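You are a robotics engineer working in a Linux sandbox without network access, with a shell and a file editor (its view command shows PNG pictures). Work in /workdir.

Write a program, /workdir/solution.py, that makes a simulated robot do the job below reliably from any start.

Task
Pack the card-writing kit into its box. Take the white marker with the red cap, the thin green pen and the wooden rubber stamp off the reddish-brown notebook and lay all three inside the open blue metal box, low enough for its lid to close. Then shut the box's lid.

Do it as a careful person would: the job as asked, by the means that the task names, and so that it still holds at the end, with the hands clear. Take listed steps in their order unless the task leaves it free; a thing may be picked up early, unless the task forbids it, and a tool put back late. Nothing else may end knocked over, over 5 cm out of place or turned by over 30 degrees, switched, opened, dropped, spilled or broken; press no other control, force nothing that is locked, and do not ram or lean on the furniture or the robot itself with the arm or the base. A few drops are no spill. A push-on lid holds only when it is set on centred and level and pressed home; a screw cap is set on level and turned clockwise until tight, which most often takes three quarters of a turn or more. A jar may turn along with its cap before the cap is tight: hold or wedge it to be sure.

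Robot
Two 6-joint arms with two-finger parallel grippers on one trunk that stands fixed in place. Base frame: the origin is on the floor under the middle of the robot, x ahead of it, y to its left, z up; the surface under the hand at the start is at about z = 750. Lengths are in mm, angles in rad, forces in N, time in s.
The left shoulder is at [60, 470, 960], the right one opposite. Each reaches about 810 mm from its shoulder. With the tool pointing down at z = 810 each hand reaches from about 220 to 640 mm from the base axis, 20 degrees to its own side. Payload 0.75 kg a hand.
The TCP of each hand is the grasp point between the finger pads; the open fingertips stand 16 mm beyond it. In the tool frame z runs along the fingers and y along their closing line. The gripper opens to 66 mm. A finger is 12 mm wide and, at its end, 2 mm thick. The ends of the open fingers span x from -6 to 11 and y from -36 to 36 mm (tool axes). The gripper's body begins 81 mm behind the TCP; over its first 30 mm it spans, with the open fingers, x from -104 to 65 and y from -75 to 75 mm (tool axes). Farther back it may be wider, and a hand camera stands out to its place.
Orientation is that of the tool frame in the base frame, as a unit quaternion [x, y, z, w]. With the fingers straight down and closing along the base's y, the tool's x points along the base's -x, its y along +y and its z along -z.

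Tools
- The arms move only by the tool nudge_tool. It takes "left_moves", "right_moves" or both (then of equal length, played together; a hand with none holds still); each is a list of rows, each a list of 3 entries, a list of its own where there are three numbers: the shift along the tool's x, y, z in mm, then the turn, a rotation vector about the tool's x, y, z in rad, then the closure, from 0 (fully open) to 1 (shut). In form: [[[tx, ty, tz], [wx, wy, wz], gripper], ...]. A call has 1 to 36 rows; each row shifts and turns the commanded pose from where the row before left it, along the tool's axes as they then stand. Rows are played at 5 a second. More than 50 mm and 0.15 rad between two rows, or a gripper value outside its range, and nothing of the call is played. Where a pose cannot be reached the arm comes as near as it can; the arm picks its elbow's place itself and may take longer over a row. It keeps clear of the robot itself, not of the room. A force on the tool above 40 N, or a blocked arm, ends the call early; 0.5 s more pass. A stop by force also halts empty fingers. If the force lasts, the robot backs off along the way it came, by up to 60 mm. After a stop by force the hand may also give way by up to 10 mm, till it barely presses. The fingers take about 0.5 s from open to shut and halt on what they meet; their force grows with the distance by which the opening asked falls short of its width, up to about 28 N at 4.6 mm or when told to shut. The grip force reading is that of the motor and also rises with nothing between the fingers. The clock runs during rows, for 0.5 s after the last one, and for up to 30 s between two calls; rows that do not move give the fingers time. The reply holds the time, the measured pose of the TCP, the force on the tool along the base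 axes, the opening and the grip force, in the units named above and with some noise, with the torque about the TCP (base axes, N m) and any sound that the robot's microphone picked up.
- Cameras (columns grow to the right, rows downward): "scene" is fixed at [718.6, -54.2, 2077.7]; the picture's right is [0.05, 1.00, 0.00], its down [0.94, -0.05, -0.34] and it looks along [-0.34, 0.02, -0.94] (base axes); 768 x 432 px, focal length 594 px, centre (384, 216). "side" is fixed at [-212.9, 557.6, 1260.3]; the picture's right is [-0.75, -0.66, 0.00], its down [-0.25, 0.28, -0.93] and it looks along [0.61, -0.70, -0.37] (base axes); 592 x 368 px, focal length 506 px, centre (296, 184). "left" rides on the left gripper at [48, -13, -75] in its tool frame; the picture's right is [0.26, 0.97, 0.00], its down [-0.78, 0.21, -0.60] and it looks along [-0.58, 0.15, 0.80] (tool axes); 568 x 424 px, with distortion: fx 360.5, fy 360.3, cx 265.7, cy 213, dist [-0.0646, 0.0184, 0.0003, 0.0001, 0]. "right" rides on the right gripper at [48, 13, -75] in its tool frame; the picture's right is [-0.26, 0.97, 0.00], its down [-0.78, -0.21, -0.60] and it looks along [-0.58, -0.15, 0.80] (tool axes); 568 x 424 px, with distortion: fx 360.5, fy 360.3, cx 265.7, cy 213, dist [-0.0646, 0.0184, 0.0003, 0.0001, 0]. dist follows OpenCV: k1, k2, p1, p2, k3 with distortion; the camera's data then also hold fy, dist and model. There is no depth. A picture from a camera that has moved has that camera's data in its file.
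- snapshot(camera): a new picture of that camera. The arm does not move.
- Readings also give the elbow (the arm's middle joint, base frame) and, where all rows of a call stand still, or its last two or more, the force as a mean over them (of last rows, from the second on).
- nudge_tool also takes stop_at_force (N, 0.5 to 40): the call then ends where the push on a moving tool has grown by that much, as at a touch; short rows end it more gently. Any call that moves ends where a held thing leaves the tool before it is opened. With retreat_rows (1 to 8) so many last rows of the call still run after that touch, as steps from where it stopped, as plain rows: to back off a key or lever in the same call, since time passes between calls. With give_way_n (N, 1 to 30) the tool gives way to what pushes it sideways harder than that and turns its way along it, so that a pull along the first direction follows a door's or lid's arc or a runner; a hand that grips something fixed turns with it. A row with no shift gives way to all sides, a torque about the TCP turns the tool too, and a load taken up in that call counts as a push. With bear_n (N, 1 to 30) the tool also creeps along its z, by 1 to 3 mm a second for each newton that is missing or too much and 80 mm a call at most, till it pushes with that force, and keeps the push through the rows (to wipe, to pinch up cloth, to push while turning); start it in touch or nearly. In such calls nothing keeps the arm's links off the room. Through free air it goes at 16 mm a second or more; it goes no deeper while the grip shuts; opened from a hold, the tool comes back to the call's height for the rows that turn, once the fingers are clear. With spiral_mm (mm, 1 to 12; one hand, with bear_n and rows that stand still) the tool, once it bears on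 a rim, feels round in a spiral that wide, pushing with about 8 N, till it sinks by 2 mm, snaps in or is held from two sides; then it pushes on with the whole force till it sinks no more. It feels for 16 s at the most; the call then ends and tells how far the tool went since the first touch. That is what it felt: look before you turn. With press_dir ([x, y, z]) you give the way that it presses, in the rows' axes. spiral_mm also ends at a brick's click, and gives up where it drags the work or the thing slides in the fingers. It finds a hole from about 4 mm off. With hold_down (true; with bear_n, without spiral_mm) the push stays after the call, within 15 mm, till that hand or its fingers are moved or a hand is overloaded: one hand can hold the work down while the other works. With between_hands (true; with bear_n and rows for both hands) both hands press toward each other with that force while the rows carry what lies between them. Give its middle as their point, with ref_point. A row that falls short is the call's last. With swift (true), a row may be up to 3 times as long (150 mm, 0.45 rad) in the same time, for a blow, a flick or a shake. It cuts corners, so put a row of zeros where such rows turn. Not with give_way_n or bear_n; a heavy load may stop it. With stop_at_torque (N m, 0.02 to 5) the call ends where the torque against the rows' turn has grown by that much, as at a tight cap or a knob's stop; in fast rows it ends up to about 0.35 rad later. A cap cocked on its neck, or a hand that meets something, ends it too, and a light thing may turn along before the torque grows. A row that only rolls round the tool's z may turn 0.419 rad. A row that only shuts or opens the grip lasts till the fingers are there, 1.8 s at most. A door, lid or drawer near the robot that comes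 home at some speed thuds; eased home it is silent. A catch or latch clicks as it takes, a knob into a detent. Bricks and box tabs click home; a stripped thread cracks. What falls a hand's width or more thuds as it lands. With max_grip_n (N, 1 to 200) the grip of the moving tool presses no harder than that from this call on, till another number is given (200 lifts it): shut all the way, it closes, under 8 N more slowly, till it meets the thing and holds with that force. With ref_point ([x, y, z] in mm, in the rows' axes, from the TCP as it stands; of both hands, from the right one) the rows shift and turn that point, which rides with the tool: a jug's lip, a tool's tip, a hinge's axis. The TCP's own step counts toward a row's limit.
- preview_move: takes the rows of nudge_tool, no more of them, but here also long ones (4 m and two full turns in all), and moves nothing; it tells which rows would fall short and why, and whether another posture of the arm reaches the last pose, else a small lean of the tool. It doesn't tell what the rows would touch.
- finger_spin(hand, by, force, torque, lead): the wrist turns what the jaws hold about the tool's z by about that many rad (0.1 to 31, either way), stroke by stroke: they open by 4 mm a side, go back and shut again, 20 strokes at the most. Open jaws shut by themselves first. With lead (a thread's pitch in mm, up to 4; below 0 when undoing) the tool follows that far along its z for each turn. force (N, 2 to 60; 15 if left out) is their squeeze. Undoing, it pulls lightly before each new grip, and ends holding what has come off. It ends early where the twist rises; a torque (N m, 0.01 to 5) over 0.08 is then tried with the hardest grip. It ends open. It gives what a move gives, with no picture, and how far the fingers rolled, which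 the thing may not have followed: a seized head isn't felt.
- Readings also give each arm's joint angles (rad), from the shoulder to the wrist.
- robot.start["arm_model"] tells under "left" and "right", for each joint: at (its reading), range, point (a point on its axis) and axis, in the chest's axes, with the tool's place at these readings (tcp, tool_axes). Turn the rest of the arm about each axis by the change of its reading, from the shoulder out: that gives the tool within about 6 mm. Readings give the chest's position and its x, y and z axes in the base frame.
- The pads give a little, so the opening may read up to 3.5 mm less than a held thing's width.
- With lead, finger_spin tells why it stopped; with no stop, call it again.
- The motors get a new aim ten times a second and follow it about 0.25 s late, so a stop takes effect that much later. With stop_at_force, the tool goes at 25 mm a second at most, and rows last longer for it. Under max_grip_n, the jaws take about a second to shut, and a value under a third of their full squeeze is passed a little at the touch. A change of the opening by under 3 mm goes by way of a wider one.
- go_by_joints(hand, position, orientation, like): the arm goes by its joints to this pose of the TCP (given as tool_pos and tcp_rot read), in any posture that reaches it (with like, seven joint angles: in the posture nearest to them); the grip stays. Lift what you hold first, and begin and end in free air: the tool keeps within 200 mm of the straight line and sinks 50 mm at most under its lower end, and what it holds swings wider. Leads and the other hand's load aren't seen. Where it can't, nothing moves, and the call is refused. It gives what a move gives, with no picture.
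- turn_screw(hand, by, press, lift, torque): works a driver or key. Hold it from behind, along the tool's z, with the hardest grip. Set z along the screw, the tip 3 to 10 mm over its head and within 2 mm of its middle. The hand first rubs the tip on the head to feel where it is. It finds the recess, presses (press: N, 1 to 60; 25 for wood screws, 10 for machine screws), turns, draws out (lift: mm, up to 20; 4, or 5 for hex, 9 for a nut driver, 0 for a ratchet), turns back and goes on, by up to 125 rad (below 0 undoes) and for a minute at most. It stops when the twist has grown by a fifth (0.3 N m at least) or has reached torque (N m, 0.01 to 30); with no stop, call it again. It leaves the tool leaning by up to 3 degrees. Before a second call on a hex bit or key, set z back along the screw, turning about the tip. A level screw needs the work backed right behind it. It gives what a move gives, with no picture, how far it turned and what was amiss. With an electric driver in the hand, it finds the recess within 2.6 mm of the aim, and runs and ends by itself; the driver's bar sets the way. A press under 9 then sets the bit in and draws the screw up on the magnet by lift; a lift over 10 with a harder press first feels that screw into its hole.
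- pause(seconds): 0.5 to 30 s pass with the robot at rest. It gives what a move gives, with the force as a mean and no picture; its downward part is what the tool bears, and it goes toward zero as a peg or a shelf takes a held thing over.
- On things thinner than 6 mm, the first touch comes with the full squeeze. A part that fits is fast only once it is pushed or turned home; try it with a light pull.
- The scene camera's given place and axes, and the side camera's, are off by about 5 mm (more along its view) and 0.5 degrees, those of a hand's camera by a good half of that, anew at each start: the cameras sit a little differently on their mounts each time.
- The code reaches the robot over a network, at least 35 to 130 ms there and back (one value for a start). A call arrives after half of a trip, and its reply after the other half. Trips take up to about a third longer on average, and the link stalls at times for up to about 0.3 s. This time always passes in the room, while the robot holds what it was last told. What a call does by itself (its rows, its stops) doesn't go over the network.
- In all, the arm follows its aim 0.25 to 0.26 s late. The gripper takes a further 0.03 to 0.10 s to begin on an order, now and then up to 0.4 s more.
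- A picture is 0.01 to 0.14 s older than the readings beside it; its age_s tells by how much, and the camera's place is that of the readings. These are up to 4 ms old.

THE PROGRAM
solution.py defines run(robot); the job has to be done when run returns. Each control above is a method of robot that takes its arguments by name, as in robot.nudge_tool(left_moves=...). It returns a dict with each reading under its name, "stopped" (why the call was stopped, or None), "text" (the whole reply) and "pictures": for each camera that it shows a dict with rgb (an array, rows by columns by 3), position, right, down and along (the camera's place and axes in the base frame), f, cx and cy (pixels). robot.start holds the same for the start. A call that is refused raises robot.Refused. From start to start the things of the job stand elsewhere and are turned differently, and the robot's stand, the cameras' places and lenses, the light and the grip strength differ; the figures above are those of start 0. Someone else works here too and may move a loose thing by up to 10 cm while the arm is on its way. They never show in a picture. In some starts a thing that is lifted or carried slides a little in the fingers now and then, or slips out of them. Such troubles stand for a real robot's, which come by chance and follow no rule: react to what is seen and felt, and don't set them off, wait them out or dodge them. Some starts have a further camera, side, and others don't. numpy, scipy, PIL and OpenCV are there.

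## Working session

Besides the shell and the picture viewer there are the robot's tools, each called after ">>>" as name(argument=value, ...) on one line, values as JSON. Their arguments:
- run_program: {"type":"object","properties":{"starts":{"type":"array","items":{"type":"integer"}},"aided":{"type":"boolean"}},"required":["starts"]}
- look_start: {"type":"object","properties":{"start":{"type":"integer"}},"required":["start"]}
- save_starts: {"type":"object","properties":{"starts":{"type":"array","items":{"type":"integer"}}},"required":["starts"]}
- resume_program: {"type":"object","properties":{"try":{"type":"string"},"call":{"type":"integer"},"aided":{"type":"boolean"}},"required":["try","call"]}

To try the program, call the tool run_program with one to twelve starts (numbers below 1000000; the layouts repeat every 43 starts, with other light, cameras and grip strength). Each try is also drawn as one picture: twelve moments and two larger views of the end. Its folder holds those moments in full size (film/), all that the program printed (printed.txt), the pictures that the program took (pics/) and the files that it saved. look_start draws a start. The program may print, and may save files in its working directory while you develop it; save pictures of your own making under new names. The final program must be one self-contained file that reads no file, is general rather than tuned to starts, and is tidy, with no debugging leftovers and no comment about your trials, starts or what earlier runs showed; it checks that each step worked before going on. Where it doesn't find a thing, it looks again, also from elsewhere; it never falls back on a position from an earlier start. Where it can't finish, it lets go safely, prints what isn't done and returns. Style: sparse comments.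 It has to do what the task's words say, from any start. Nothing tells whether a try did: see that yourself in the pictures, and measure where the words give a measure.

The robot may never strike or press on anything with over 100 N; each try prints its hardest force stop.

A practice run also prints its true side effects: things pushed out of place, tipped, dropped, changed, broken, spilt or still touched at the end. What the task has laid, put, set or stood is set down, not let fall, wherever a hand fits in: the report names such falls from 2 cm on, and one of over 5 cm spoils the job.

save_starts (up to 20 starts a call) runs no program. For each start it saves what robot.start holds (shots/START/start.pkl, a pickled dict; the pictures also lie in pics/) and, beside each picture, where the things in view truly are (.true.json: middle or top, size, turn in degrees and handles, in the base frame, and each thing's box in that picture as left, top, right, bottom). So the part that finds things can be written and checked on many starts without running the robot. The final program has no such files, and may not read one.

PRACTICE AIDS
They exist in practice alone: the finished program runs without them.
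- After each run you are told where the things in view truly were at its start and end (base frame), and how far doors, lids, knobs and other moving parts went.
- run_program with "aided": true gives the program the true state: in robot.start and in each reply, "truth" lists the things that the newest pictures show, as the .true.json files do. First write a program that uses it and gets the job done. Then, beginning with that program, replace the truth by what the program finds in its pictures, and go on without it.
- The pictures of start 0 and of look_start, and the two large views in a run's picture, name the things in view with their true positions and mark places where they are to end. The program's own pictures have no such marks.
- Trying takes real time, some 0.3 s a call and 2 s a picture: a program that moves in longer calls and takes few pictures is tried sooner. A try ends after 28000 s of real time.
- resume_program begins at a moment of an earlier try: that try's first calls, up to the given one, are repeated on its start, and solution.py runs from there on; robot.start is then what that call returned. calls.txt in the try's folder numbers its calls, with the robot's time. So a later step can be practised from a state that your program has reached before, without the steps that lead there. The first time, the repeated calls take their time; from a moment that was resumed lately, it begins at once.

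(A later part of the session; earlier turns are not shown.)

```bash
cd /workdir && cat src/a_geom.py src/b_arm.py src/c_shapes.py
```

```text
"""Pack the stamp, the marker and the pen into the cash box, then shut its lid.

Things are found by fitting their shapes to the pictures. Each is carried by one hand where
that hand reaches both ends of the way, and is otherwise passed from hand to hand.
Lengths are in mm; poses are 4x4 matrices in the base frame.
"""
import itertools
from collections import namedtuple
from contextlib import suppress

import cv2
import numpy as np
from scipy.linalg import block_diag
from scipy.ndimage import binary_erosion, binary_fill_holes
from scipy.spatial import ConvexHull
from scipy.spatial.transform import Rotation

HANDS = ("left", "right")
OTHER = {"left": "right", "right": "left"}
SIDE = {"left": 1.0, "right": -1.0}
UP = np.array([0.0, 0.0, 1.0])
TABLE_Z = 750.0
rad = np.radians


class Trouble(Exception):
    """A step did not work out; look again and try anew."""


# ---------------------------------------------------------------- poses

def shift(x=0.0, y=0.0, z=0.0):
    x, y, z = np.broadcast_arrays(x, y, z)
    T = np.tile(np.eye(4), x.shape + (1, 1))
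    T[..., 0, 3], T[..., 1, 3], T[..., 2, 3] = x, y, z
    return T


def turn(axis, angle):
    i, j = {"x": (1, 2), "y": (2, 0), "z": (0, 1)}[axis]
    T = np.tile(np.eye(4), np.shape(angle) + (1, 1))
    T[..., i, i] = T[..., j, j] = np.cos(angle)
    T[..., j, i] = np.sin(angle)
    T[..., i, j] = -np.sin(angle)
    return T


def pose(R, p):
    T = np.eye(4)
    T[:3, :3], T[:3, 3] = R, p
    return T


def inverse(T):
    out = np.zeros_like(T)
    out[..., :3, :3] = np.swapaxes(T[..., :3, :3], -1, -2)
    out[..., :3, 3:] = -out[..., :3, :3] @ T[..., :3, 3:]
    out[..., 3, 3] = 1
    return out


def carry(T, points):
    return np.asarray(points) @ np.swapaxes(T[..., :3, :3], -1, -2) + T[..., None, :3, 3]


def nudged(T, x):
    """T shifted by x[:3] and turned about its own origin by x[3:], in the outer axes."""
    out = T.copy()
    out[..., :3, :3] = cv2.Rodrigues(np.array(x[3:], float))[0] @ T[..., :3, :3]
    out[..., :3, 3] += x[:3]
    return out


def moved(T, offset):
    return shift(offset[..., 0], offset[..., 1], offset[..., 2]) @ T


def gap(A, B):
    """The x for which nudged(A, x) is B."""
    w = Rotation.from_matrix(B[:3, :3] @ A[:3, :3].T).as_rotvec()
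    return np.r_[B[:3, 3] - A[:3, 3], w]


def line(A, B, step=8.0):
    x = gap(A, B)
    n = int(np.ceil(max(np.linalg.norm(x[:3]) / step, np.linalg.norm(x[3:]) * 200 / step, 1)))
    return np.array([nudged(A, x * k / n) for k in range(n + 1)])


def grid(*ranges):
    return np.array(list(itertools.product(*ranges)), float).T


def ramp(x, zero, one):
    return np.clip((x - zero) / (one - zero), 0, 1)


def norm(v):
    return np.linalg.norm(v, axis=-1)


def differs(A, B, mm, angle):
    x = gap(A, B)
    return norm(x[:3]) > mm or norm(x[3:]) > angle


def loose(mm, angle):
    """The covariance of a pose that is unsure in every way."""
    return np.diag([mm ** 2] * 3 + [angle ** 2] * 3)


def flat(mm, angle):
    """The covariance of a pose that rests on a level floor."""
    return np.diag([mm ** 2, mm ** 2, 0, 0, 0, angle ** 2])


DOWN = turn("y", np.pi)

# ---------------------------------------------------------------- the arms' geometry

UPPER_ARM, FOREARM, HAND_LENGTH, ELBOW_OFFSET = 305.9, 300.0, 200.0, 0.196
JOINT_LOW = np.array([-1.9, -1.2, 0.36, -2.0, 0.35, -2.9])
JOINT_HIGH = np.array([1.9, 1.17, 2.7, 2.0, 2.12, 2.9])
FULL_OPEN, TIP, PAD_MIDDLE = 66.0, 16.0, 2.5
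FINGER_BALLS = 24


def shoulder(hand):
    return np.array([60.0, 470.0 * SIDE[hand], 960.0])


def joint_frames(hand, q):
    base = shift(*shoulder(hand)) @ turn("z", q[..., 0])
    upper = base @ turn("y", q[..., 1] + ELBOW_OFFSET)
    fore = upper @ shift(z=UPPER_ARM) @ turn("y", q[..., 2] - ELBOW_OFFSET)
    roll = fore @ shift(z=FOREARM) @ turn("z", q[..., 3])
    bend = roll @ turn("y", q[..., 4])
    return base, upper, fore, roll, bend, bend @ turn("z", q[..., 5]) @ shift(z=HAND_LENGTH)


def tool_pose(hand, q):
    return joint_frames(hand, q)[-1]


def jacobian(hand, q):
    frames = joint_frames(hand, q)
    axes = np.array([F[:3, k] for F, k in zip(frames, (2, 1, 1, 2, 1, 2))])
    levers = np.array([frames[-1][:3, 3] - F[:3, 3] for F in frames])
    return np.vstack([np.cross(axes, levers).T, axes.T])


def joints_for(hand, T):
    """Elbow-up joint angles for tool poses."""
    d = T[..., :3, 3] - HAND_LENGTH * T[..., :3, 2] - shoulder(hand)
    far = norm(d)
    lean = np.arccos(d[..., 2] / far)
    heading = np.arctan2(d[..., 1], d[..., 0])
    excess = UPPER_ARM ** 2 - FOREARM ** 2
    upper = lean - np.arccos(np.clip((far ** 2 + excess) / (2 * UPPER_ARM * far), -1, 1))
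    fore = lean + np.arccos(np.clip((far ** 2 - excess) / (2 * FOREARM * far), -1, 1))
    M = turn("y", -fore) @ turn("z", -heading) @ T
    return np.stack([heading, upper - ELBOW_OFFSET, fore - upper + ELBOW_OFFSET,
                     np.arctan2(M[..., 1, 2], M[..., 0, 2]), np.arccos(np.clip(M[..., 2, 2], -1, 1)),
                     np.arctan2(M[..., 2, 1], -M[..., 2, 0])], -1)


def leeway(q):
    """How far (rad) the joints stay within their range."""
    return np.minimum(q - JOINT_LOW, JOINT_HIGH - q).min(-1)


def hand_balls(hand, opening):
    """Rows of x, y, z, radius that cover the hand in its own frame, fingers first."""
    finger = [(14, -1, 7, 1.2, 2), (3, -4, 9, 3, 3.5), (-10, -7, 11.5, 5, 5.5),
              (-25, -11, 14, 7.5, 8), (-45, -16, 17, 11, 12), (-65, -12, 13, 11, 12)]
    balls = [(x, s * (opening / 2 + y), z, r)
             for z, x0, x1, y, r in finger for x in (x0, x1) for s in (1, -1)]
    balls += [(x, y, -86, 17) for x in (-13, 14) for y in (-63, -38, -13, 13, 38, 63)]
    balls += [(55, -13 * SIDE[hand], -81, 15), (38, -13 * SIDE[hand], -86, 10)]
    balls += [(x, y, z, 21) for x, z in ((-92, -115), (-70, -124)) for y in (-10, 10)]
    balls += [(-45, 0, -122, 17), (-5, 0, -115, 31), (0, 0, -150, 36), (0, 0, -178, 35),
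              (0, 0, -203, 35)]
    return np.array(balls, float)


def placed(T, balls):
    centres = carry(T, balls[:, :3])
    return np.concatenate([centres, np.broadcast_to(balls[:, 3:], centres.shape[:-1] + (1,))], -1)


def link_balls(hand, q):
    _, upper, fore, _, _, _ = joint_frames(hand, q)
    on_fore = np.array([(0, 0, z, 37 if z > 170 else 30) for z in range(0, 280, 30)], float)
    on_upper = np.array([(0, 0, z, 40) for z in (0, 60, 120, 180, 240)], float)
    return np.concatenate([placed(fore, on_fore), placed(upper, on_upper)], -2)


def ball_gap(A, B):
    """The least distance between two sets of balls."""
    a, b = A[..., :3], B[..., :3]
    square = (a * a).sum(-1)[..., :, None] + (b * b).sum(-1)[..., None, :] - 2 * a @ np.swapaxes(b, -1, -2)
    return (np.sqrt(np.maximum(square, 0)) - A[..., :, None, 3] - B[..., None, :, 3]).min((-1, -2))


def block(T, low, high):
    low, high = np.array(low, float), np.array(high, float)
    return inverse(T @ shift(*(low + high) / 2)), (high - low) / 2


def block_gap(balls, blocks):
    """The least distance between balls (..., n, 4) and any of the blocks."""
    least = np.full(balls.shape[:-2], 1e3)
    rows = balls.reshape(-1, 4).astype(np.float32).T.copy()
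    for T, half in blocks:
        T = T.astype(np.float32)
        d = np.abs(T[:3, :3] @ rows[:3] + T[:3, 3:]) - half.astype(np.float32)[:, None]
        d = np.sqrt((np.maximum(d, 0) ** 2).sum(0)) + np.minimum(d.max(0), 0) - rows[3]
        least = np.minimum(least, d.reshape(balls.shape[:-1]).min(-1))
    return least


# ---------------------------------------------------------------- the things' shapes

BLUE, BROWN, RED, WHITE, GREEN, WOOD, DARK, ROBOT, ROBOT_OR_BOX = range(9)
BOX_HALF, BOX_HEIGHT, BOX_FLOOR = np.array([123.6, 82.8]), 53.4, 2.0
BOOK_HALF, BOOK_HEIGHT = np.array([105.0, 75.0]), 14.0
LID_OPEN, LID_REACH, LID_THICK = rad(105), 169.4, 23.6


class Solid:
    """A convex piece of one colour."""

    def __init__(self, colour, corners):
        self.colour, self.corners = colour, np.array(corners, float)
        self.centre = self.corners.mean(0)
        hull = ConvexHull(self.corners)
        self.planes = hull.equations
        self.faces = np.unique(self.planes.round(5), axis=0)
        self.size = np.sort(np.ptp(self.corners, axis=0))
        self.inradius = -(self.planes[:, :3] @ self.centre + self.planes[:, 3]).max()
        self.edges = np.array([(face[k - 1], face[k - 2], i, j)
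                               for i, face in enumerate(hull.simplices)
                               for k, j in enumerate(hull.neighbors[i])
                               if j > i and self.planes[i, :3] @ self.planes[j, :3] < 0.99999])

    def contour(self, eye, step):
        """Points along the silhouette seen from the eye, and their outward normals."""
        facing = self.planes[:, :3] @ eye + self.planes[:, 3] > 0
        edges = self.edges[facing[self.edges[:, 2]] != facing[self.edges[:, 3]]]
        start = self.corners[edges[:, 0]]
        along = self.corners[edges[:, 1]] - start
        lengths = norm(along)
        marks = np.arange(step / 2, lengths.sum(), step)
        k = np.searchsorted(lengths.cumsum(), marks)
        points = start[k] + along[k] * ((lengths.cumsum()[k] - marks) / lengths[k])[:, None]
        normals = np.cross(points - eye, along[k])
        outward = np.sign((normals * (points - self.centre)).sum(1))
        return points, normals * (outward / norm(normals))[:, None]

    def entry(self, eye, points):
        """At which share of the way to each point the line of sight enters the piece, or inf."""
        slope = (points - eye) @ self.faces[:, :3].T
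        t = -(self.faces[:, :3] @ eye + self.faces[:, 3]) / np.where(abs(slope) < 1e-9, 1e-9, slope)
        enter, leave = np.where(slope < 0, t, -1e9).max(1), np.where(slope >= 0, t, 1e9).min(1)
        return np.where((enter < leave) & (leave > 0), enter, np.inf)


def rounded(half, radius, z, y=0.0):
    angles = rad(np.arange(4)[:, None] * 90 + np.array([0, 45, 90]))
    centres = np.array([(1, 1), (-1, 1), (-1, -1), (1, -1)]) * (np.array(half) - radius)
    return [(cx + radius * np.cos(a), y + cy + radius * np.sin(a), z)
            for (cx, cy), corner in zip(centres, angles) for a in corner]


def turned(colour, profile, axis):
    angles = np.arange(14) * 2 * np.pi / 14
    rings = [(r * np.cos(a), r * np.sin(a), at) for at, r in profile for a in angles]
    return Solid(colour, np.roll(rings, 1 if axis == "x" else 0, axis=1))


def lid_frame(angle):
    return shift(0, 86, 54) @ turn("x", -angle)


def box_parts(lid_angle):
    body = rounded(BOX_HALF, 6.4, BOX_HEIGHT) + rounded((117, 77.4), 6.4, 0)
    lid = (rounded((122.7, 82.3), 6.9, -1.2, -87.1) + rounded((122.7, 82.3), 6.9, 19.7, -87.1)
           + rounded((118.9, 78.5), 6.9, LID_THICK, -87.1))
    return [Solid(BLUE, body), Solid(BLUE, carry(lid_frame(lid_angle), lid))]


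class Thing:
    """parts: what is seen of it. rests: its poses on a level floor. step: spacing of outline points."""

    def __init__(self, name, parts, step, rests):
        self.name, self.step, self.rests, self.parts = name, step, rests, parts
        self.keys = list({part.colour: part for part in parts[::-1] if part.colour != DARK}.values())
        self.pose = None

    def spans(self, points, half):
        """Which points lie over the rectangle of these half sizes about the thing's origin."""
        if self.pose is None:
            return np.zeros(len(points), bool)
        return (abs(carry(inverse(self.pose), points)[..., :2]) < half).all(-1)


def open_fingers():
    levels = ((15, (-1.9, 8.1), (33, 33.5)), (-26, (-10.3, 16.9), (33, 49.7)))
    return Thing("fingers", [Solid(ROBOT, [(x, side * y, z) for z, xs, ys in levels for x in xs for y in ys])
                             for side in (1, -1)], 1.5, [])


Grip = namedtuple("Grip", "pose width cost")


def from_above(tilt, flip, depth):
    """The tool's pose with the origin between its pads, depth beyond the TCP."""
    return turn("y", rad(tilt)) @ DOWN @ turn("z", rad(flip)) @ shift(x=-PAD_MIDDLE, z=-depth)


class Rod(Thing):
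    """A pen along its x axis. picks: grips where it lies. takes: grips beside another hand's,
    from which the hand's camera sees the coloured part."""

    def __init__(self, name, parts, half, radius):
        super().__init__(name, parts, 4, [shift(z=radius)])
        self.balls = np.array([(x, 0, 0, radius) for x in np.linspace(radius - half, half - radius, 13)])
        self.lying = [(shift(z=radius) @ turn("x", rad(roll)), abs(roll) / 6) for roll in (0, -12, 12, -24, 24)]
        self.picks, self.takes = [], []
        for at, tilt, flip in itertools.product((0, -15, 15, -30, 30), (0, -15, 15, -30, 30), (0, 180)):
            depth = TIP - (radius - 6 * abs(np.sin(rad(tilt)))) / np.cos(rad(tilt))
            self.picks.append(Grip(shift(at) @ from_above(tilt, flip, depth), 2 * radius,
                                   abs(tilt) / 4 + abs(at) / 15))
        for at, tilt, flip, roll in itertools.product((-45, -32, 32, 45), (0, -15, 15), (0, 180),
                                                      (-105, -85, 85, 105)):
            take = turn("x", rad(roll)) @ shift(at) @ from_above(tilt, flip, 5)
            if carry(inverse(take), [parts[0].centre])[0, 0] < 15:
                self.takes.append(Grip(take, 2 * radius, abs(tilt) / 8 + abs(at) / 15))

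    def regarded(self, grip):
        """The same grip, with the rod's frame rolled so that the tool comes from above."""
        return turn("x", -np.arctan2(grip[1, 2], -grip[2, 2])) @ grip

    def at_rest(self, T):
        return shift(*T[:3, 3]) @ turn("z", np.arctan2(T[1, 0], T[0, 0]))


class Stamp(Thing):
    """Its origin is under the rubber, x runs along the base and z toward the knob."""

    def __init__(self):
        base = sum((rounded((31 - inset, 15 - inset), 1.5, z)
                    for inset, z in ((1.3, 5), (0, 6.3), (0, 16.7), (1.3, 18))), [])
        knob = [(33.5, 6.5), (57, 15.2), (62, 16.1), (67, 15.7), (72, 13.5), (76, 7.6), (78, 1.5)]
        parts = [Solid(WOOD, base), turned(WOOD, [(18, 10.2), knob[0]], "z"), turned(WOOD, knob, "z")]
        self.lying = [(shift(z=15.5) @ turn("x", rad(roll)) @ shift(z=-39), 0) for roll in (-90, 90)]
        super().__init__("stamp", parts, 4, [np.eye(4), self.lying[0][0], shift(z=34.8) @ turn("y", rad(108))])
        self.balls = np.array([(x, y, 9, 10) for x in (-22, -7, 7, 22) for y in (-6, 6)]
                              + [(0, 0, 25, 8), (0, 0, 35, 7), (0, 0, 47, 11), (0, 0, 62, 16)])
        self.picks, self.takes = [], []
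        for yaw, tilt, roll, flip in itertools.product((0, 90), (0, -15, 15, -30, 30), (0, -15, 15), (0, 180)):
            knob = shift(z=63) @ turn("z", rad(yaw)) @ turn("x", rad(roll)) @ from_above(tilt, flip, 5)
            self.picks.append(Grip(knob, 31, abs(tilt) / 5 + abs(roll) / 4 + yaw / 20))
        for side, tilt, flip in itertools.product((0, 90, 180, 270), (0, -10, 14, 28), (0, 180)):
            neck = shift(z=35) @ turn("z", rad(side)) @ turn("x", rad(90)) @ turn("z", rad(90))
            self.picks.append(Grip(neck @ from_above(tilt, flip, 4), 15, abs(tilt) / 8))
        for end, side, tilt, flip in itertools.product((-1, 1), (-90, 90), (0, -14, 14, 28), (0, 180)):
            across = shift(23 * end, 0, 9) @ turn("x", rad(side)) @ from_above(tilt * end, flip, 9)
            self.takes.append(Grip(across, 18, abs(tilt) / 8))

    def regarded(self, grip):
        return grip

    def at_rest(self, T):
        return T


def make_items():
    marker = [turned(RED, [(-68, 6.9), (-64.5, 9.1), (-20.6, 9.4)], "x"),
              turned(WHITE, [(-18.6, 8.5), (60, 8.5)], "x"), turned(RED, [(60, 9), (68, 8.5)], "x")]
    pen = [turned(GREEN, [(-19.4, 5), (60, 4.85), (62.7, 3.7)], "x"), turned(DARK, [(-54, 4.6), (-19.4, 5.2)], "x")]
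    return [Rod("marker", marker, 68, 9.2), Rod("pen", pen, 71, 5.2), Stamp()]
```

```bash
cd /workdir && cat src/d_vision.py src/e_world.py
```

```text
# ---------------------------------------------------------------- pictures

RANDOM = np.random.default_rng(0)


def colour_maps(rgb):
    """For each colour of the things, how well each pixel has it (0 to 1)."""
    soft = cv2.GaussianBlur(rgb.astype(np.float32), (0, 0), 0.6)
    log = np.log(soft + 8)
    red, blue, value = log[..., 0] - log[..., 1], log[..., 2] - log[..., 1], soft.max(2)
    pale = (abs(red - 0.03) < 0.2) & (abs(blue) < 0.16) & (value > 110)
    if pale.mean() > 0.01:
        grey = pale & (value <= max(245, np.percentile(value[pale], 5)))
        red, blue = red - np.median(red[grey]), blue - np.median(blue[grey])
        value = value / np.percentile(value[pale], 70)
    else:
        value = value / 220
    strength, hue = np.hypot(red, blue), np.degrees(np.arctan2(blue, red))

    def band(low, high, blur, weak, strong):
        return (ramp(hue, low - blur, low + blur) * ramp(hue, high + blur, high - blur)
                * ramp(strength, weak, strong))

    maps = np.zeros((9,) + value.shape, np.float32)
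    maps[BLUE] = band(80, 155, 8, 0.1, 0.25)
    maps[RED] = band(-12, 20, 4, 0.25, 0.4) * ramp(blue + 0.3 * red, 0.09, 0.15)
    maps[BROWN] = band(-30, 8, 4, 0.12, 0.25) * (1 - maps[RED])
    maps[WHITE] = ramp(strength, 0.2, 0.1) * ramp(value, 0.35, 0.48)
    maps[GREEN] = band(-170, -100, 10, 0.1, 0.25)
    maps[WOOD] = band(-80, -36, 5, 0.18, 0.35)
    maps[DARK] = ramp(strength, 0.3, 0.18) * ramp(value, 0.45, 0.33)
    # The stamp's label and highlights count as wood.
    solid = binary_erosion(binary_fill_holes(maps[WOOD] > 0.25))
    maps[WOOD, solid], maps[DARK, solid] = 1, 0
    return maps


def camera_pose(picture):
    u, _, v = np.linalg.svd(np.array([picture["right"], picture["down"], picture["along"]], float).T)
    return pose(u @ v, picture["position"])


def motions(x, pivot):
    """Transforms that shift by x[:, :3] and turn by x[:, 3:] about the pivot."""
    T = shift(*(pivot + x[:, :3]).T)
    T[:, :3, :3] = Rotation.from_rotvec(x[:, 3:]).as_matrix()
    return T @ shift(*-pivot)


class View:
    """A picture, the place of its camera, and what in it is hidden by the robot or the box."""

    def __init__(self, picture, box, robot_balls=np.zeros((0, 4))):
        self.rgb, self.box = picture["rgb"].astype(np.float32), box
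        self.size = np.array(self.rgb.shape[1::-1])
        self.focal = np.array([picture["f"], picture.get("fy", picture["f"])])
        self.middle = np.array([picture["cx"], picture["cy"]]) - 0.5
        self.dist = np.array(picture.get("dist", np.zeros(5)), float)
        self.pose = camera_pose(picture)
        self.maps = colour_maps(self.rgb)
        self.maps[ROBOT] = self.maps[DARK]
        radii = (robot_balls[:, 3] + 6) / self.mm_per_pixel(robot_balls[:, :3])
        for (u, v), radius in zip(self.project(robot_balls[:, :3]), radii):
            cv2.circle(self.maps[ROBOT], (round(u), round(v)), round(radius), 1.0, -1)
        self.maps[ROBOT] *= 1 - self.maps[:WHITE].max(0)
        self.maps[ROBOT_OR_BOX] = np.maximum(self.maps[ROBOT], self.maps[BLUE])

    def mm_per_pixel(self, points):
        return norm(points - self.pose[:3, 3]) / self.focal[0]

    def project(self, points, moves=np.eye(4)):
        p = carry(inverse(self.pose) @ moves, points)
        xy = np.clip(p[..., :2] / np.maximum(p[..., 2:], 1), -1.5, 1.5)
        if self.dist.any():
            r2 = xy[..., :1] ** 2 + xy[..., 1:] ** 2
            xy = xy * (1 + r2 * (self.dist[0] + self.dist[1] * r2))
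        return xy * self.focal + self.middle

    def on_level(self, pixels, z):
        xy = cv2.undistortPoints(((pixels - self.middle) / self.focal)[:, None], np.eye(3), self.dist)
        rays = np.c_[xy[:, 0], np.ones(len(xy))] @ self.pose[:3, :3].T
        eye = self.pose[:3, 3]
        return eye + rays * ((z - eye[2]) / np.minimum(rays[:, 2], -1e-3))[:, None]

    def read(self, pixels, colours, veils):
        """How well these pixels have the colours, and how far they are veiled or off the picture."""
        u, v = np.rint(pixels[..., 0]).astype(int), np.rint(pixels[..., 1]).astype(int)
        within = (u >= 0) & (u < self.size[0]) & (v >= 0) & (v < self.size[1])
        at, flat_maps = (v * self.size[0] + u) * within, self.maps.ravel()
        shade, veil = (flat_maps[at + (k * self.size.prod()).astype(int)] for k in (colours, veils))
        return shade * within, np.where(within, veil, 1)

    def sees_into_box(self, points):
        eye, to_box = self.pose[:3, 3], inverse(self.box.pose)
        at_rim = eye + (points - eye) * (eye[2] - TABLE_Z - BOX_HEIGHT) / (eye[2] - points[:, 2:])
        past_lid = self.box.parts[1].entry(carry(to_box, [eye])[0], carry(to_box, points)) > 1
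        return self.box.spans(at_rim, BOX_HALF) & past_lid

    def outline(self, thing, T):
        """Rows of point, outward normal, colour, veil and inradius along the outline of a thing at T."""
        eye = carry(inverse(T), self.pose[None, :3, 3])[0]
        aloft = thing is self.box or T[2, 3] > TABLE_Z + BOX_HEIGHT
        inside = not aloft and self.box.spans(T[None, :3, 3], BOX_HALF)[0]
        rows = []
        for part in thing.parts:
            points, normals = part.contour(eye, thing.step)
            clear = np.ones(len(points), bool)
            for other in thing.parts:
                if other is not part:
                    limit = np.inf if other.colour == part.colour else 0.95
                    clear &= other.entry(eye, points + normals * thing.step ** 2 / 8) >= limit
            if inside:
                clear &= self.sees_into_box(carry(T, points))
            kind = np.tile([part.colour, ROBOT if aloft or inside else ROBOT_OR_BOX, part.inradius], (len(points), 1))
            rows.append(np.c_[carry(T, points), normals @ T[:3, :3].T, kind][clear])
        return np.concatenate(rows)

    def evidence(self, outline, moves=np.eye(4), blur=1):
        """How many outline points have their colour inside but not outside, and how many are in sight."""
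        points, normals, (colours, veils, inradius) = outline[:, :3], outline[:, 3:6], outline[:, 6:].T
        reach = np.maximum(np.resize([2, 7, 4, 11], len(points)) * blur, 1.3 * self.mm_per_pixel(points))
        inside, outside = points - normals * np.minimum(reach, inradius)[:, None], points + normals * reach[:, None]
        inner, veil_in = self.read(self.project(inside, moves), colours, veils)
        outer, veil_out = self.read(self.project(outside, moves), colours, veils)
        seen = 1 - np.where(colours >= DARK, veil_out, veil_in * (1 - outer))
        return ((inner - outer) * seen).sum(-1), seen.sum(-1)

    def merit(self, outline, moves=np.eye(4), blur=1):
        hits, seen = self.evidence(outline, moves, blur)
        return hits - 0.25 * seen

    def match(self, thing, T):
        """The share of the outline in sight that matches, and the share that is in sight."""
        outline = self.outline(thing, T)
        hits, seen = self.evidence(outline)
        return hits / max(seen, 5), seen / max(len(outline), 1)

    def climb(self, outline, pivot, spread, count=400, blur=1):
        """The motion about the pivot, drawn from the covariance spread, that suits the outline best."""
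        best, doubt = np.zeros(6), np.linalg.pinv(spread)
        for scale in (1, 0.5, 0.25, 0.12):
            trials = best + RANDOM.multivariate_normal(np.zeros(6), spread * scale ** 2, count)
            trials[0] = best
            merit = self.merit(outline, motions(trials, pivot), max(1, blur * scale))
            best = trials[np.argmax(merit - 0.3 * ((trials @ doubt) * trials).sum(1))]
        return motions(best[None], pivot)[0]

    def settle(self, thing, T):
        """The best resting pose near T."""
        size = max(1.0, thing.parts[0].size[1] / 50)
        for spread, blur in ((flat(5 * size, rad(7)), size), (flat(2, rad(2)), 1)):
            T = self.climb(self.outline(thing, T), T[:3, 3], spread, 120, blur) @ T
        return T

    def guesses(self, thing, key, floor_at, allowed):
        """Likely resting poses, from the patches that have the colour of the part key."""
        count, labels = cv2.connectedComponents((self.maps[key.colour] > 0.5).astype(np.uint8))
        v, u = np.nonzero(labels)
        if not len(u):
            return []
        pixels, labels = np.c_[u, v].astype(float), labels[v, u]
        spots = self.on_level(pixels, TABLE_Z + 20)
        area, blur = key.size[1:].prod(), max(1.0, key.size[1] / 50)
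        shares = np.bincount(labels, self.mm_per_pixel(spots) ** 2 * allowed(spots), count) / area
        found = []
        for label in np.argsort(abs(np.log(shares + 1e-9)))[:4]:
            if not 0.07 < shares[label] < 6:
                continue
            seeds = RANDOM.choice(pixels[labels == label], int(70 * blur))
            floor = floor_at(self.on_level(seeds, TABLE_Z + 20).mean(0))
            for rest in thing.rests:
                centre = carry(rest, [key.centre])[0]
                spots = self.on_level(seeds, floor + centre[2])
                middle = spots.mean(0)
                moves = shift(*((spots - middle + RANDOM.normal(0, key.size[1] / 8, spots.shape))[:, :2]).T)
                row = []
                for yaw in rad(np.arange(0, 360, 12)):
                    T = shift(*middle) @ turn("z", yaw) @ shift(*-centre) @ rest
                    merit = self.merit(self.outline(thing, T), moves, blur)
                    row.append((merit.max(), moves[merit.argmax()] @ T))
                found += [row[k - 1] for k in range(len(row)) if row[k - 2][0] < row[k - 1][0] >= row[k][0]]
        return [T for _, T in sorted(found, key=lambda pair: -pair[0])[:6]]

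    def edges(self, outline, reach):
        """Look along the normals for the true edge: usable points, their pixels and directions."""
        points, normals = outline[:, :3], outline[:, 3:6]
        pixels = self.project(points)
        if not len(points):
            return points, pixels, pixels
        along = self.project(points + np.cross(normals, self.pose[:3, 3] - points) / 1000) - pixels
        across = along[:, ::-1] * [1, -1] / np.maximum(norm(along), 1e-9)[:, None]
        across *= np.sign((across * (self.project(points + 0.1 * normals) - pixels)).sum(1))[:, None]
        steps = np.arange(-reach - 5, reach + 6)
        samples = (pixels[:, None] + across[:, None] * steps[:, None]).astype(np.float32)
        shade, veil = self.read(samples, outline[:, 6:7], outline[:, 7:8])
        at = np.arange(5, len(steps) - 5)
        score = sum(shade[:, at - k] - np.maximum(shade, veil)[:, at + k] for k in (2, 3, 4, 5)) / 4
        score += 0.1 * (shade[:, at - 1] - shade[:, at + 1]) - 0.1 * abs(steps[at]) / reach
        best = at[score.argmax(1)]
        rgb = cv2.remap(self.rgb, samples[..., 0], samples[..., 1], cv2.INTER_LINEAR)
        rgb = rgb[np.arange(len(rgb))[:, None], best[:, None] + np.arange(-4, 5)]
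        inner, outer = rgb[:, :2].mean(1, keepdims=True), rgb[:, -2:].mean(1, keepdims=True)
        share = ((rgb[:, 2:-2] - outer) * (inner - outer)).sum(2) / (((inner - outer) ** 2).sum(2) + 1e-6)
        offset = steps[best] - 2.5 + np.clip(share, -0.2, 1.2).sum(1)
        good = (score.max(1) > 0.65) & (outline[:, 6] != DARK)
        return points[good], (pixels + across * offset[:, None])[good], across[good]

    def fit(self, things, spreads, carrier=None):
        """Fit the things' poses to their edges. A camera that rides on a hand is fitted too: carrier
        gives that hand's pose, expected pose and spread; its new pose and spread are returned."""
        hand, expected, spread = carrier or (self.pose, self.pose, np.zeros((6, 6)))
        mount = inverse(hand) @ self.pose
        poses = [hand] + [thing.pose for thing in things]
        priors = [expected] + poses[1:]
        stiffness = block_diag(*[np.linalg.inv(s + 1e-12 * np.eye(6)) for s in [spread] + spreads])
        for reach in (14, 9, 5, 4):
            found = [self.edges(self.outline(thing, thing.pose), reach) for thing in things]
            found = [(carry(inverse(thing.pose), f[0]),) + f[1:] for thing, f in zip(things, found)]
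            for _ in range(3):
                matrix = stiffness.copy()
                pull = stiffness @ np.concatenate([gap(a, b) for a, b in zip(priors, poses)])
                for k, (local, pixels, across) in enumerate(found, 1):
                    points = carry(poses[k], local)
                    here = self.project(points)
                    miss = ((here - pixels) * across).sum(1)
                    slope = np.stack([((self.project(points + d) - here) * across).sum(1) * 100
                                      for d in 0.01 * np.eye(3)], 1)
                    J = np.zeros((len(points), len(pull)))
                    for j, sign in ((0, -1), (k, 1)):
                        J[:, 6 * j:6 * j + 6] = sign * np.c_[slope, np.cross(points - poses[j][:3, 3], slope)]
                    weight = 0.2 / ((reach / 4) ** 2 + miss ** 2)
                    matrix += J.T @ (J * weight[:, None])
                    pull += J.T @ (weight * miss)
                poses = [nudged(T, x) for T, x in zip(poses, -np.linalg.solve(matrix, pull).reshape(-1, 6))]
                self.pose = poses[0] @ mount
            for thing, T in zip(things, poses[1:]):
                thing.pose = T
        return poses[0], np.linalg.inv(matrix)[:6, :6]

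# ---------------------------------------------------------------- what lies where

class World:
    def __init__(self):
        self.lid_angle = LID_OPEN
        self.box = Thing("box", box_parts(self.lid_angle), 8, [np.eye(4)])
        corners = rounded(BOOK_HALF, 1, 0) + rounded(BOOK_HALF, 1, BOOK_HEIGHT)
        self.notebook = Thing("notebook", [Solid(BROWN, corners)], 8, [np.eye(4)])
        self.items = make_items()
        self.held, self.last_seen = set(), {}
        self.keep_out = []

    def known(self):
        return [t for t in [self.box, self.notebook] + self.items if t.pose is not None and t not in self.held]

    def floor_at(self, point):
        if self.box.spans([point], BOX_HALF)[0]:
            return TABLE_Z + BOX_FLOOR
        return TABLE_Z + BOOK_HEIGHT * self.notebook.spans([point], BOOK_HALF)[0]

    def in_box(self, item, T):
        balls = placed(T, item.balls)
        return self.box.spans(balls[:, :3], BOX_HALF).all() and balls[:, 2:].sum(1).max() < TABLE_Z + BOX_HEIGHT

    def packed(self, thing):
        return thing in self.items and thing in self.known() and self.in_box(thing, thing.pose)

    def blocks(self, lid=True):
        """What the arms keep clear of, but for the floor and the loose items."""
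        (a, b), h, T = BOX_HALF, BOX_HEIGHT, self.box.pose
        blocks = [block(np.eye(4), (-300, -620, 0), (168, 620, 835))] + self.keep_out
        if T is not None:
            blocks += [block(T, (-a, -b, 0), (a, 4 - b, h)), block(T, (-a, b - 4, 0), (a, b + 4, h)),
                       block(T, (-a, -b, 0), (5 - a, b, h)), block(T, (a - 5, -b, 0), (a, b, h))]
            blocks += [block(T @ lid_frame(self.lid_angle), (-a, -176, -1), (a, 0, 27))] * lid
        return blocks

    def fence(self):
        """Other things stand around the work, so the room beyond and beside the notebook is left alone."""
        corners = carry(self.notebook.pose, self.notebook.parts[0].corners)
        low, high = corners.min(0), corners.max(0)
        self.keep_out = [block(np.eye(4), (high[0] + 60, low[1], 0), (1500, 1000, 1100)),
                         block(np.eye(4), (190, high[1] + 150, 0), (1500, 1000, 900))]

    def search_area(self, thing, radius):
        def allowed(points):
            near = norm(points[:, :2] - self.last_seen.get(thing, (400, 0, 0))[:2]) < radius
            return near & (points[:, 0] > 170) & (block_gap(np.c_[points, 0 * near][:, None], self.keep_out) > -20)
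        return allowed

    def locate(self, view, thing, radius):
        """Confirm the thing where it was, or find it anew. False if this view doesn't show it."""
        options, hidden, packed = [], False, self.packed(thing)
        if thing.pose is not None:
            hidden = view.match(thing, thing.pose)[1] < 0.25
            if not hidden:
                options.append(view.settle(thing, thing.pose))
        if not options or view.match(thing, options[0])[0] < 0.72:
            floor_at = self.floor_at if thing in self.items else lambda point: TABLE_Z
            allowed = self.search_area(thing, radius)
            options += [view.settle(thing, T) for key in thing.keys for T in view.guesses(thing, key, floor_at, allowed)]
        best, found = 0, None
        for T in options:
            share, in_sight = view.match(thing, T)
            merit = (share - 0.4) * np.sqrt(in_sight) * (1 if T[2, 2] > 0.9 else 0.8)
            needed = 0.33 if hidden or (packed and not self.in_box(thing, T)) else 0.12
            if merit > max(best, needed) and in_sight > 0.2:
                best, found = merit, T
        if found is not None:
            thing.pose, self.last_seen[thing] = found, found[:3, 3]
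        elif thing in self.items and not hidden and not packed:
            thing.pose = None
        return found is not None

    def gauge_lid(self, view):
        merits = {}
        for angle in rad([105, 90, 75, 60, 45, 25, 0]):
            self.box.parts = box_parts(angle)
            share, in_sight = view.match(self.box, view.settle(self.box, self.box.pose))
            merits[angle] = share + 0.05 * (angle == self.lid_angle)
        angle = max(merits, key=merits.get)
        if merits[angle] > 0.7:
            self.lid_angle = angle
        self.box.parts = box_parts(self.lid_angle)

    def survey(self, view, radius):
        """Update everything from a picture of the fixed camera."""
        riders = {item: inverse(self.box.pose) @ item.pose for item in self.items if self.packed(item)}
        for thing in (self.box, self.notebook):
            if self.locate(view, thing, 450):
                view.fit([thing], [flat(5, rad(3))])
        for item, place in riders.items():
            item.pose = self.box.pose @ place
        if self.notebook.pose is not None and not self.keep_out:
            self.fence()
            self.last_seen.update({item: self.notebook.pose[:3, 3] for item in self.items})
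        for item in self.items:
            if item not in self.held:
                self.locate(view, item, radius)

    def align(self, view, expected, spread, wanted):
        """The true pose and spread of the hand whose camera took this view, or None if too little
        of the known things is in it. The wanted things are looked for anew."""
        start, back = view.pose, None
        outlines = [view.outline(thing, thing.pose) for thing in self.known()]
        if outlines:
            outline = np.concatenate(outlines)
            back = inverse(view.climb(outline, expected[:3, 3], spread + loose(3, rad(0.4)), 800, 2))
            view.pose = back @ start
            hits, seen = view.evidence(outline)
            if hits < 12 or hits < 0.4 * seen:
                view.pose, back = start, None
        for thing in wanted:
            self.locate(view, thing, 250)
        if back is None:
            return None
        things = [thing for thing in self.known() if view.match(thing, thing.pose)[0] > 0.5]
        spreads = [flat(3, rad(3)) if thing in self.items else flat(1.5, rad(0.7)) for thing in things]
        return view.fit(things, spreads, (back @ expected, expected, spread))
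```

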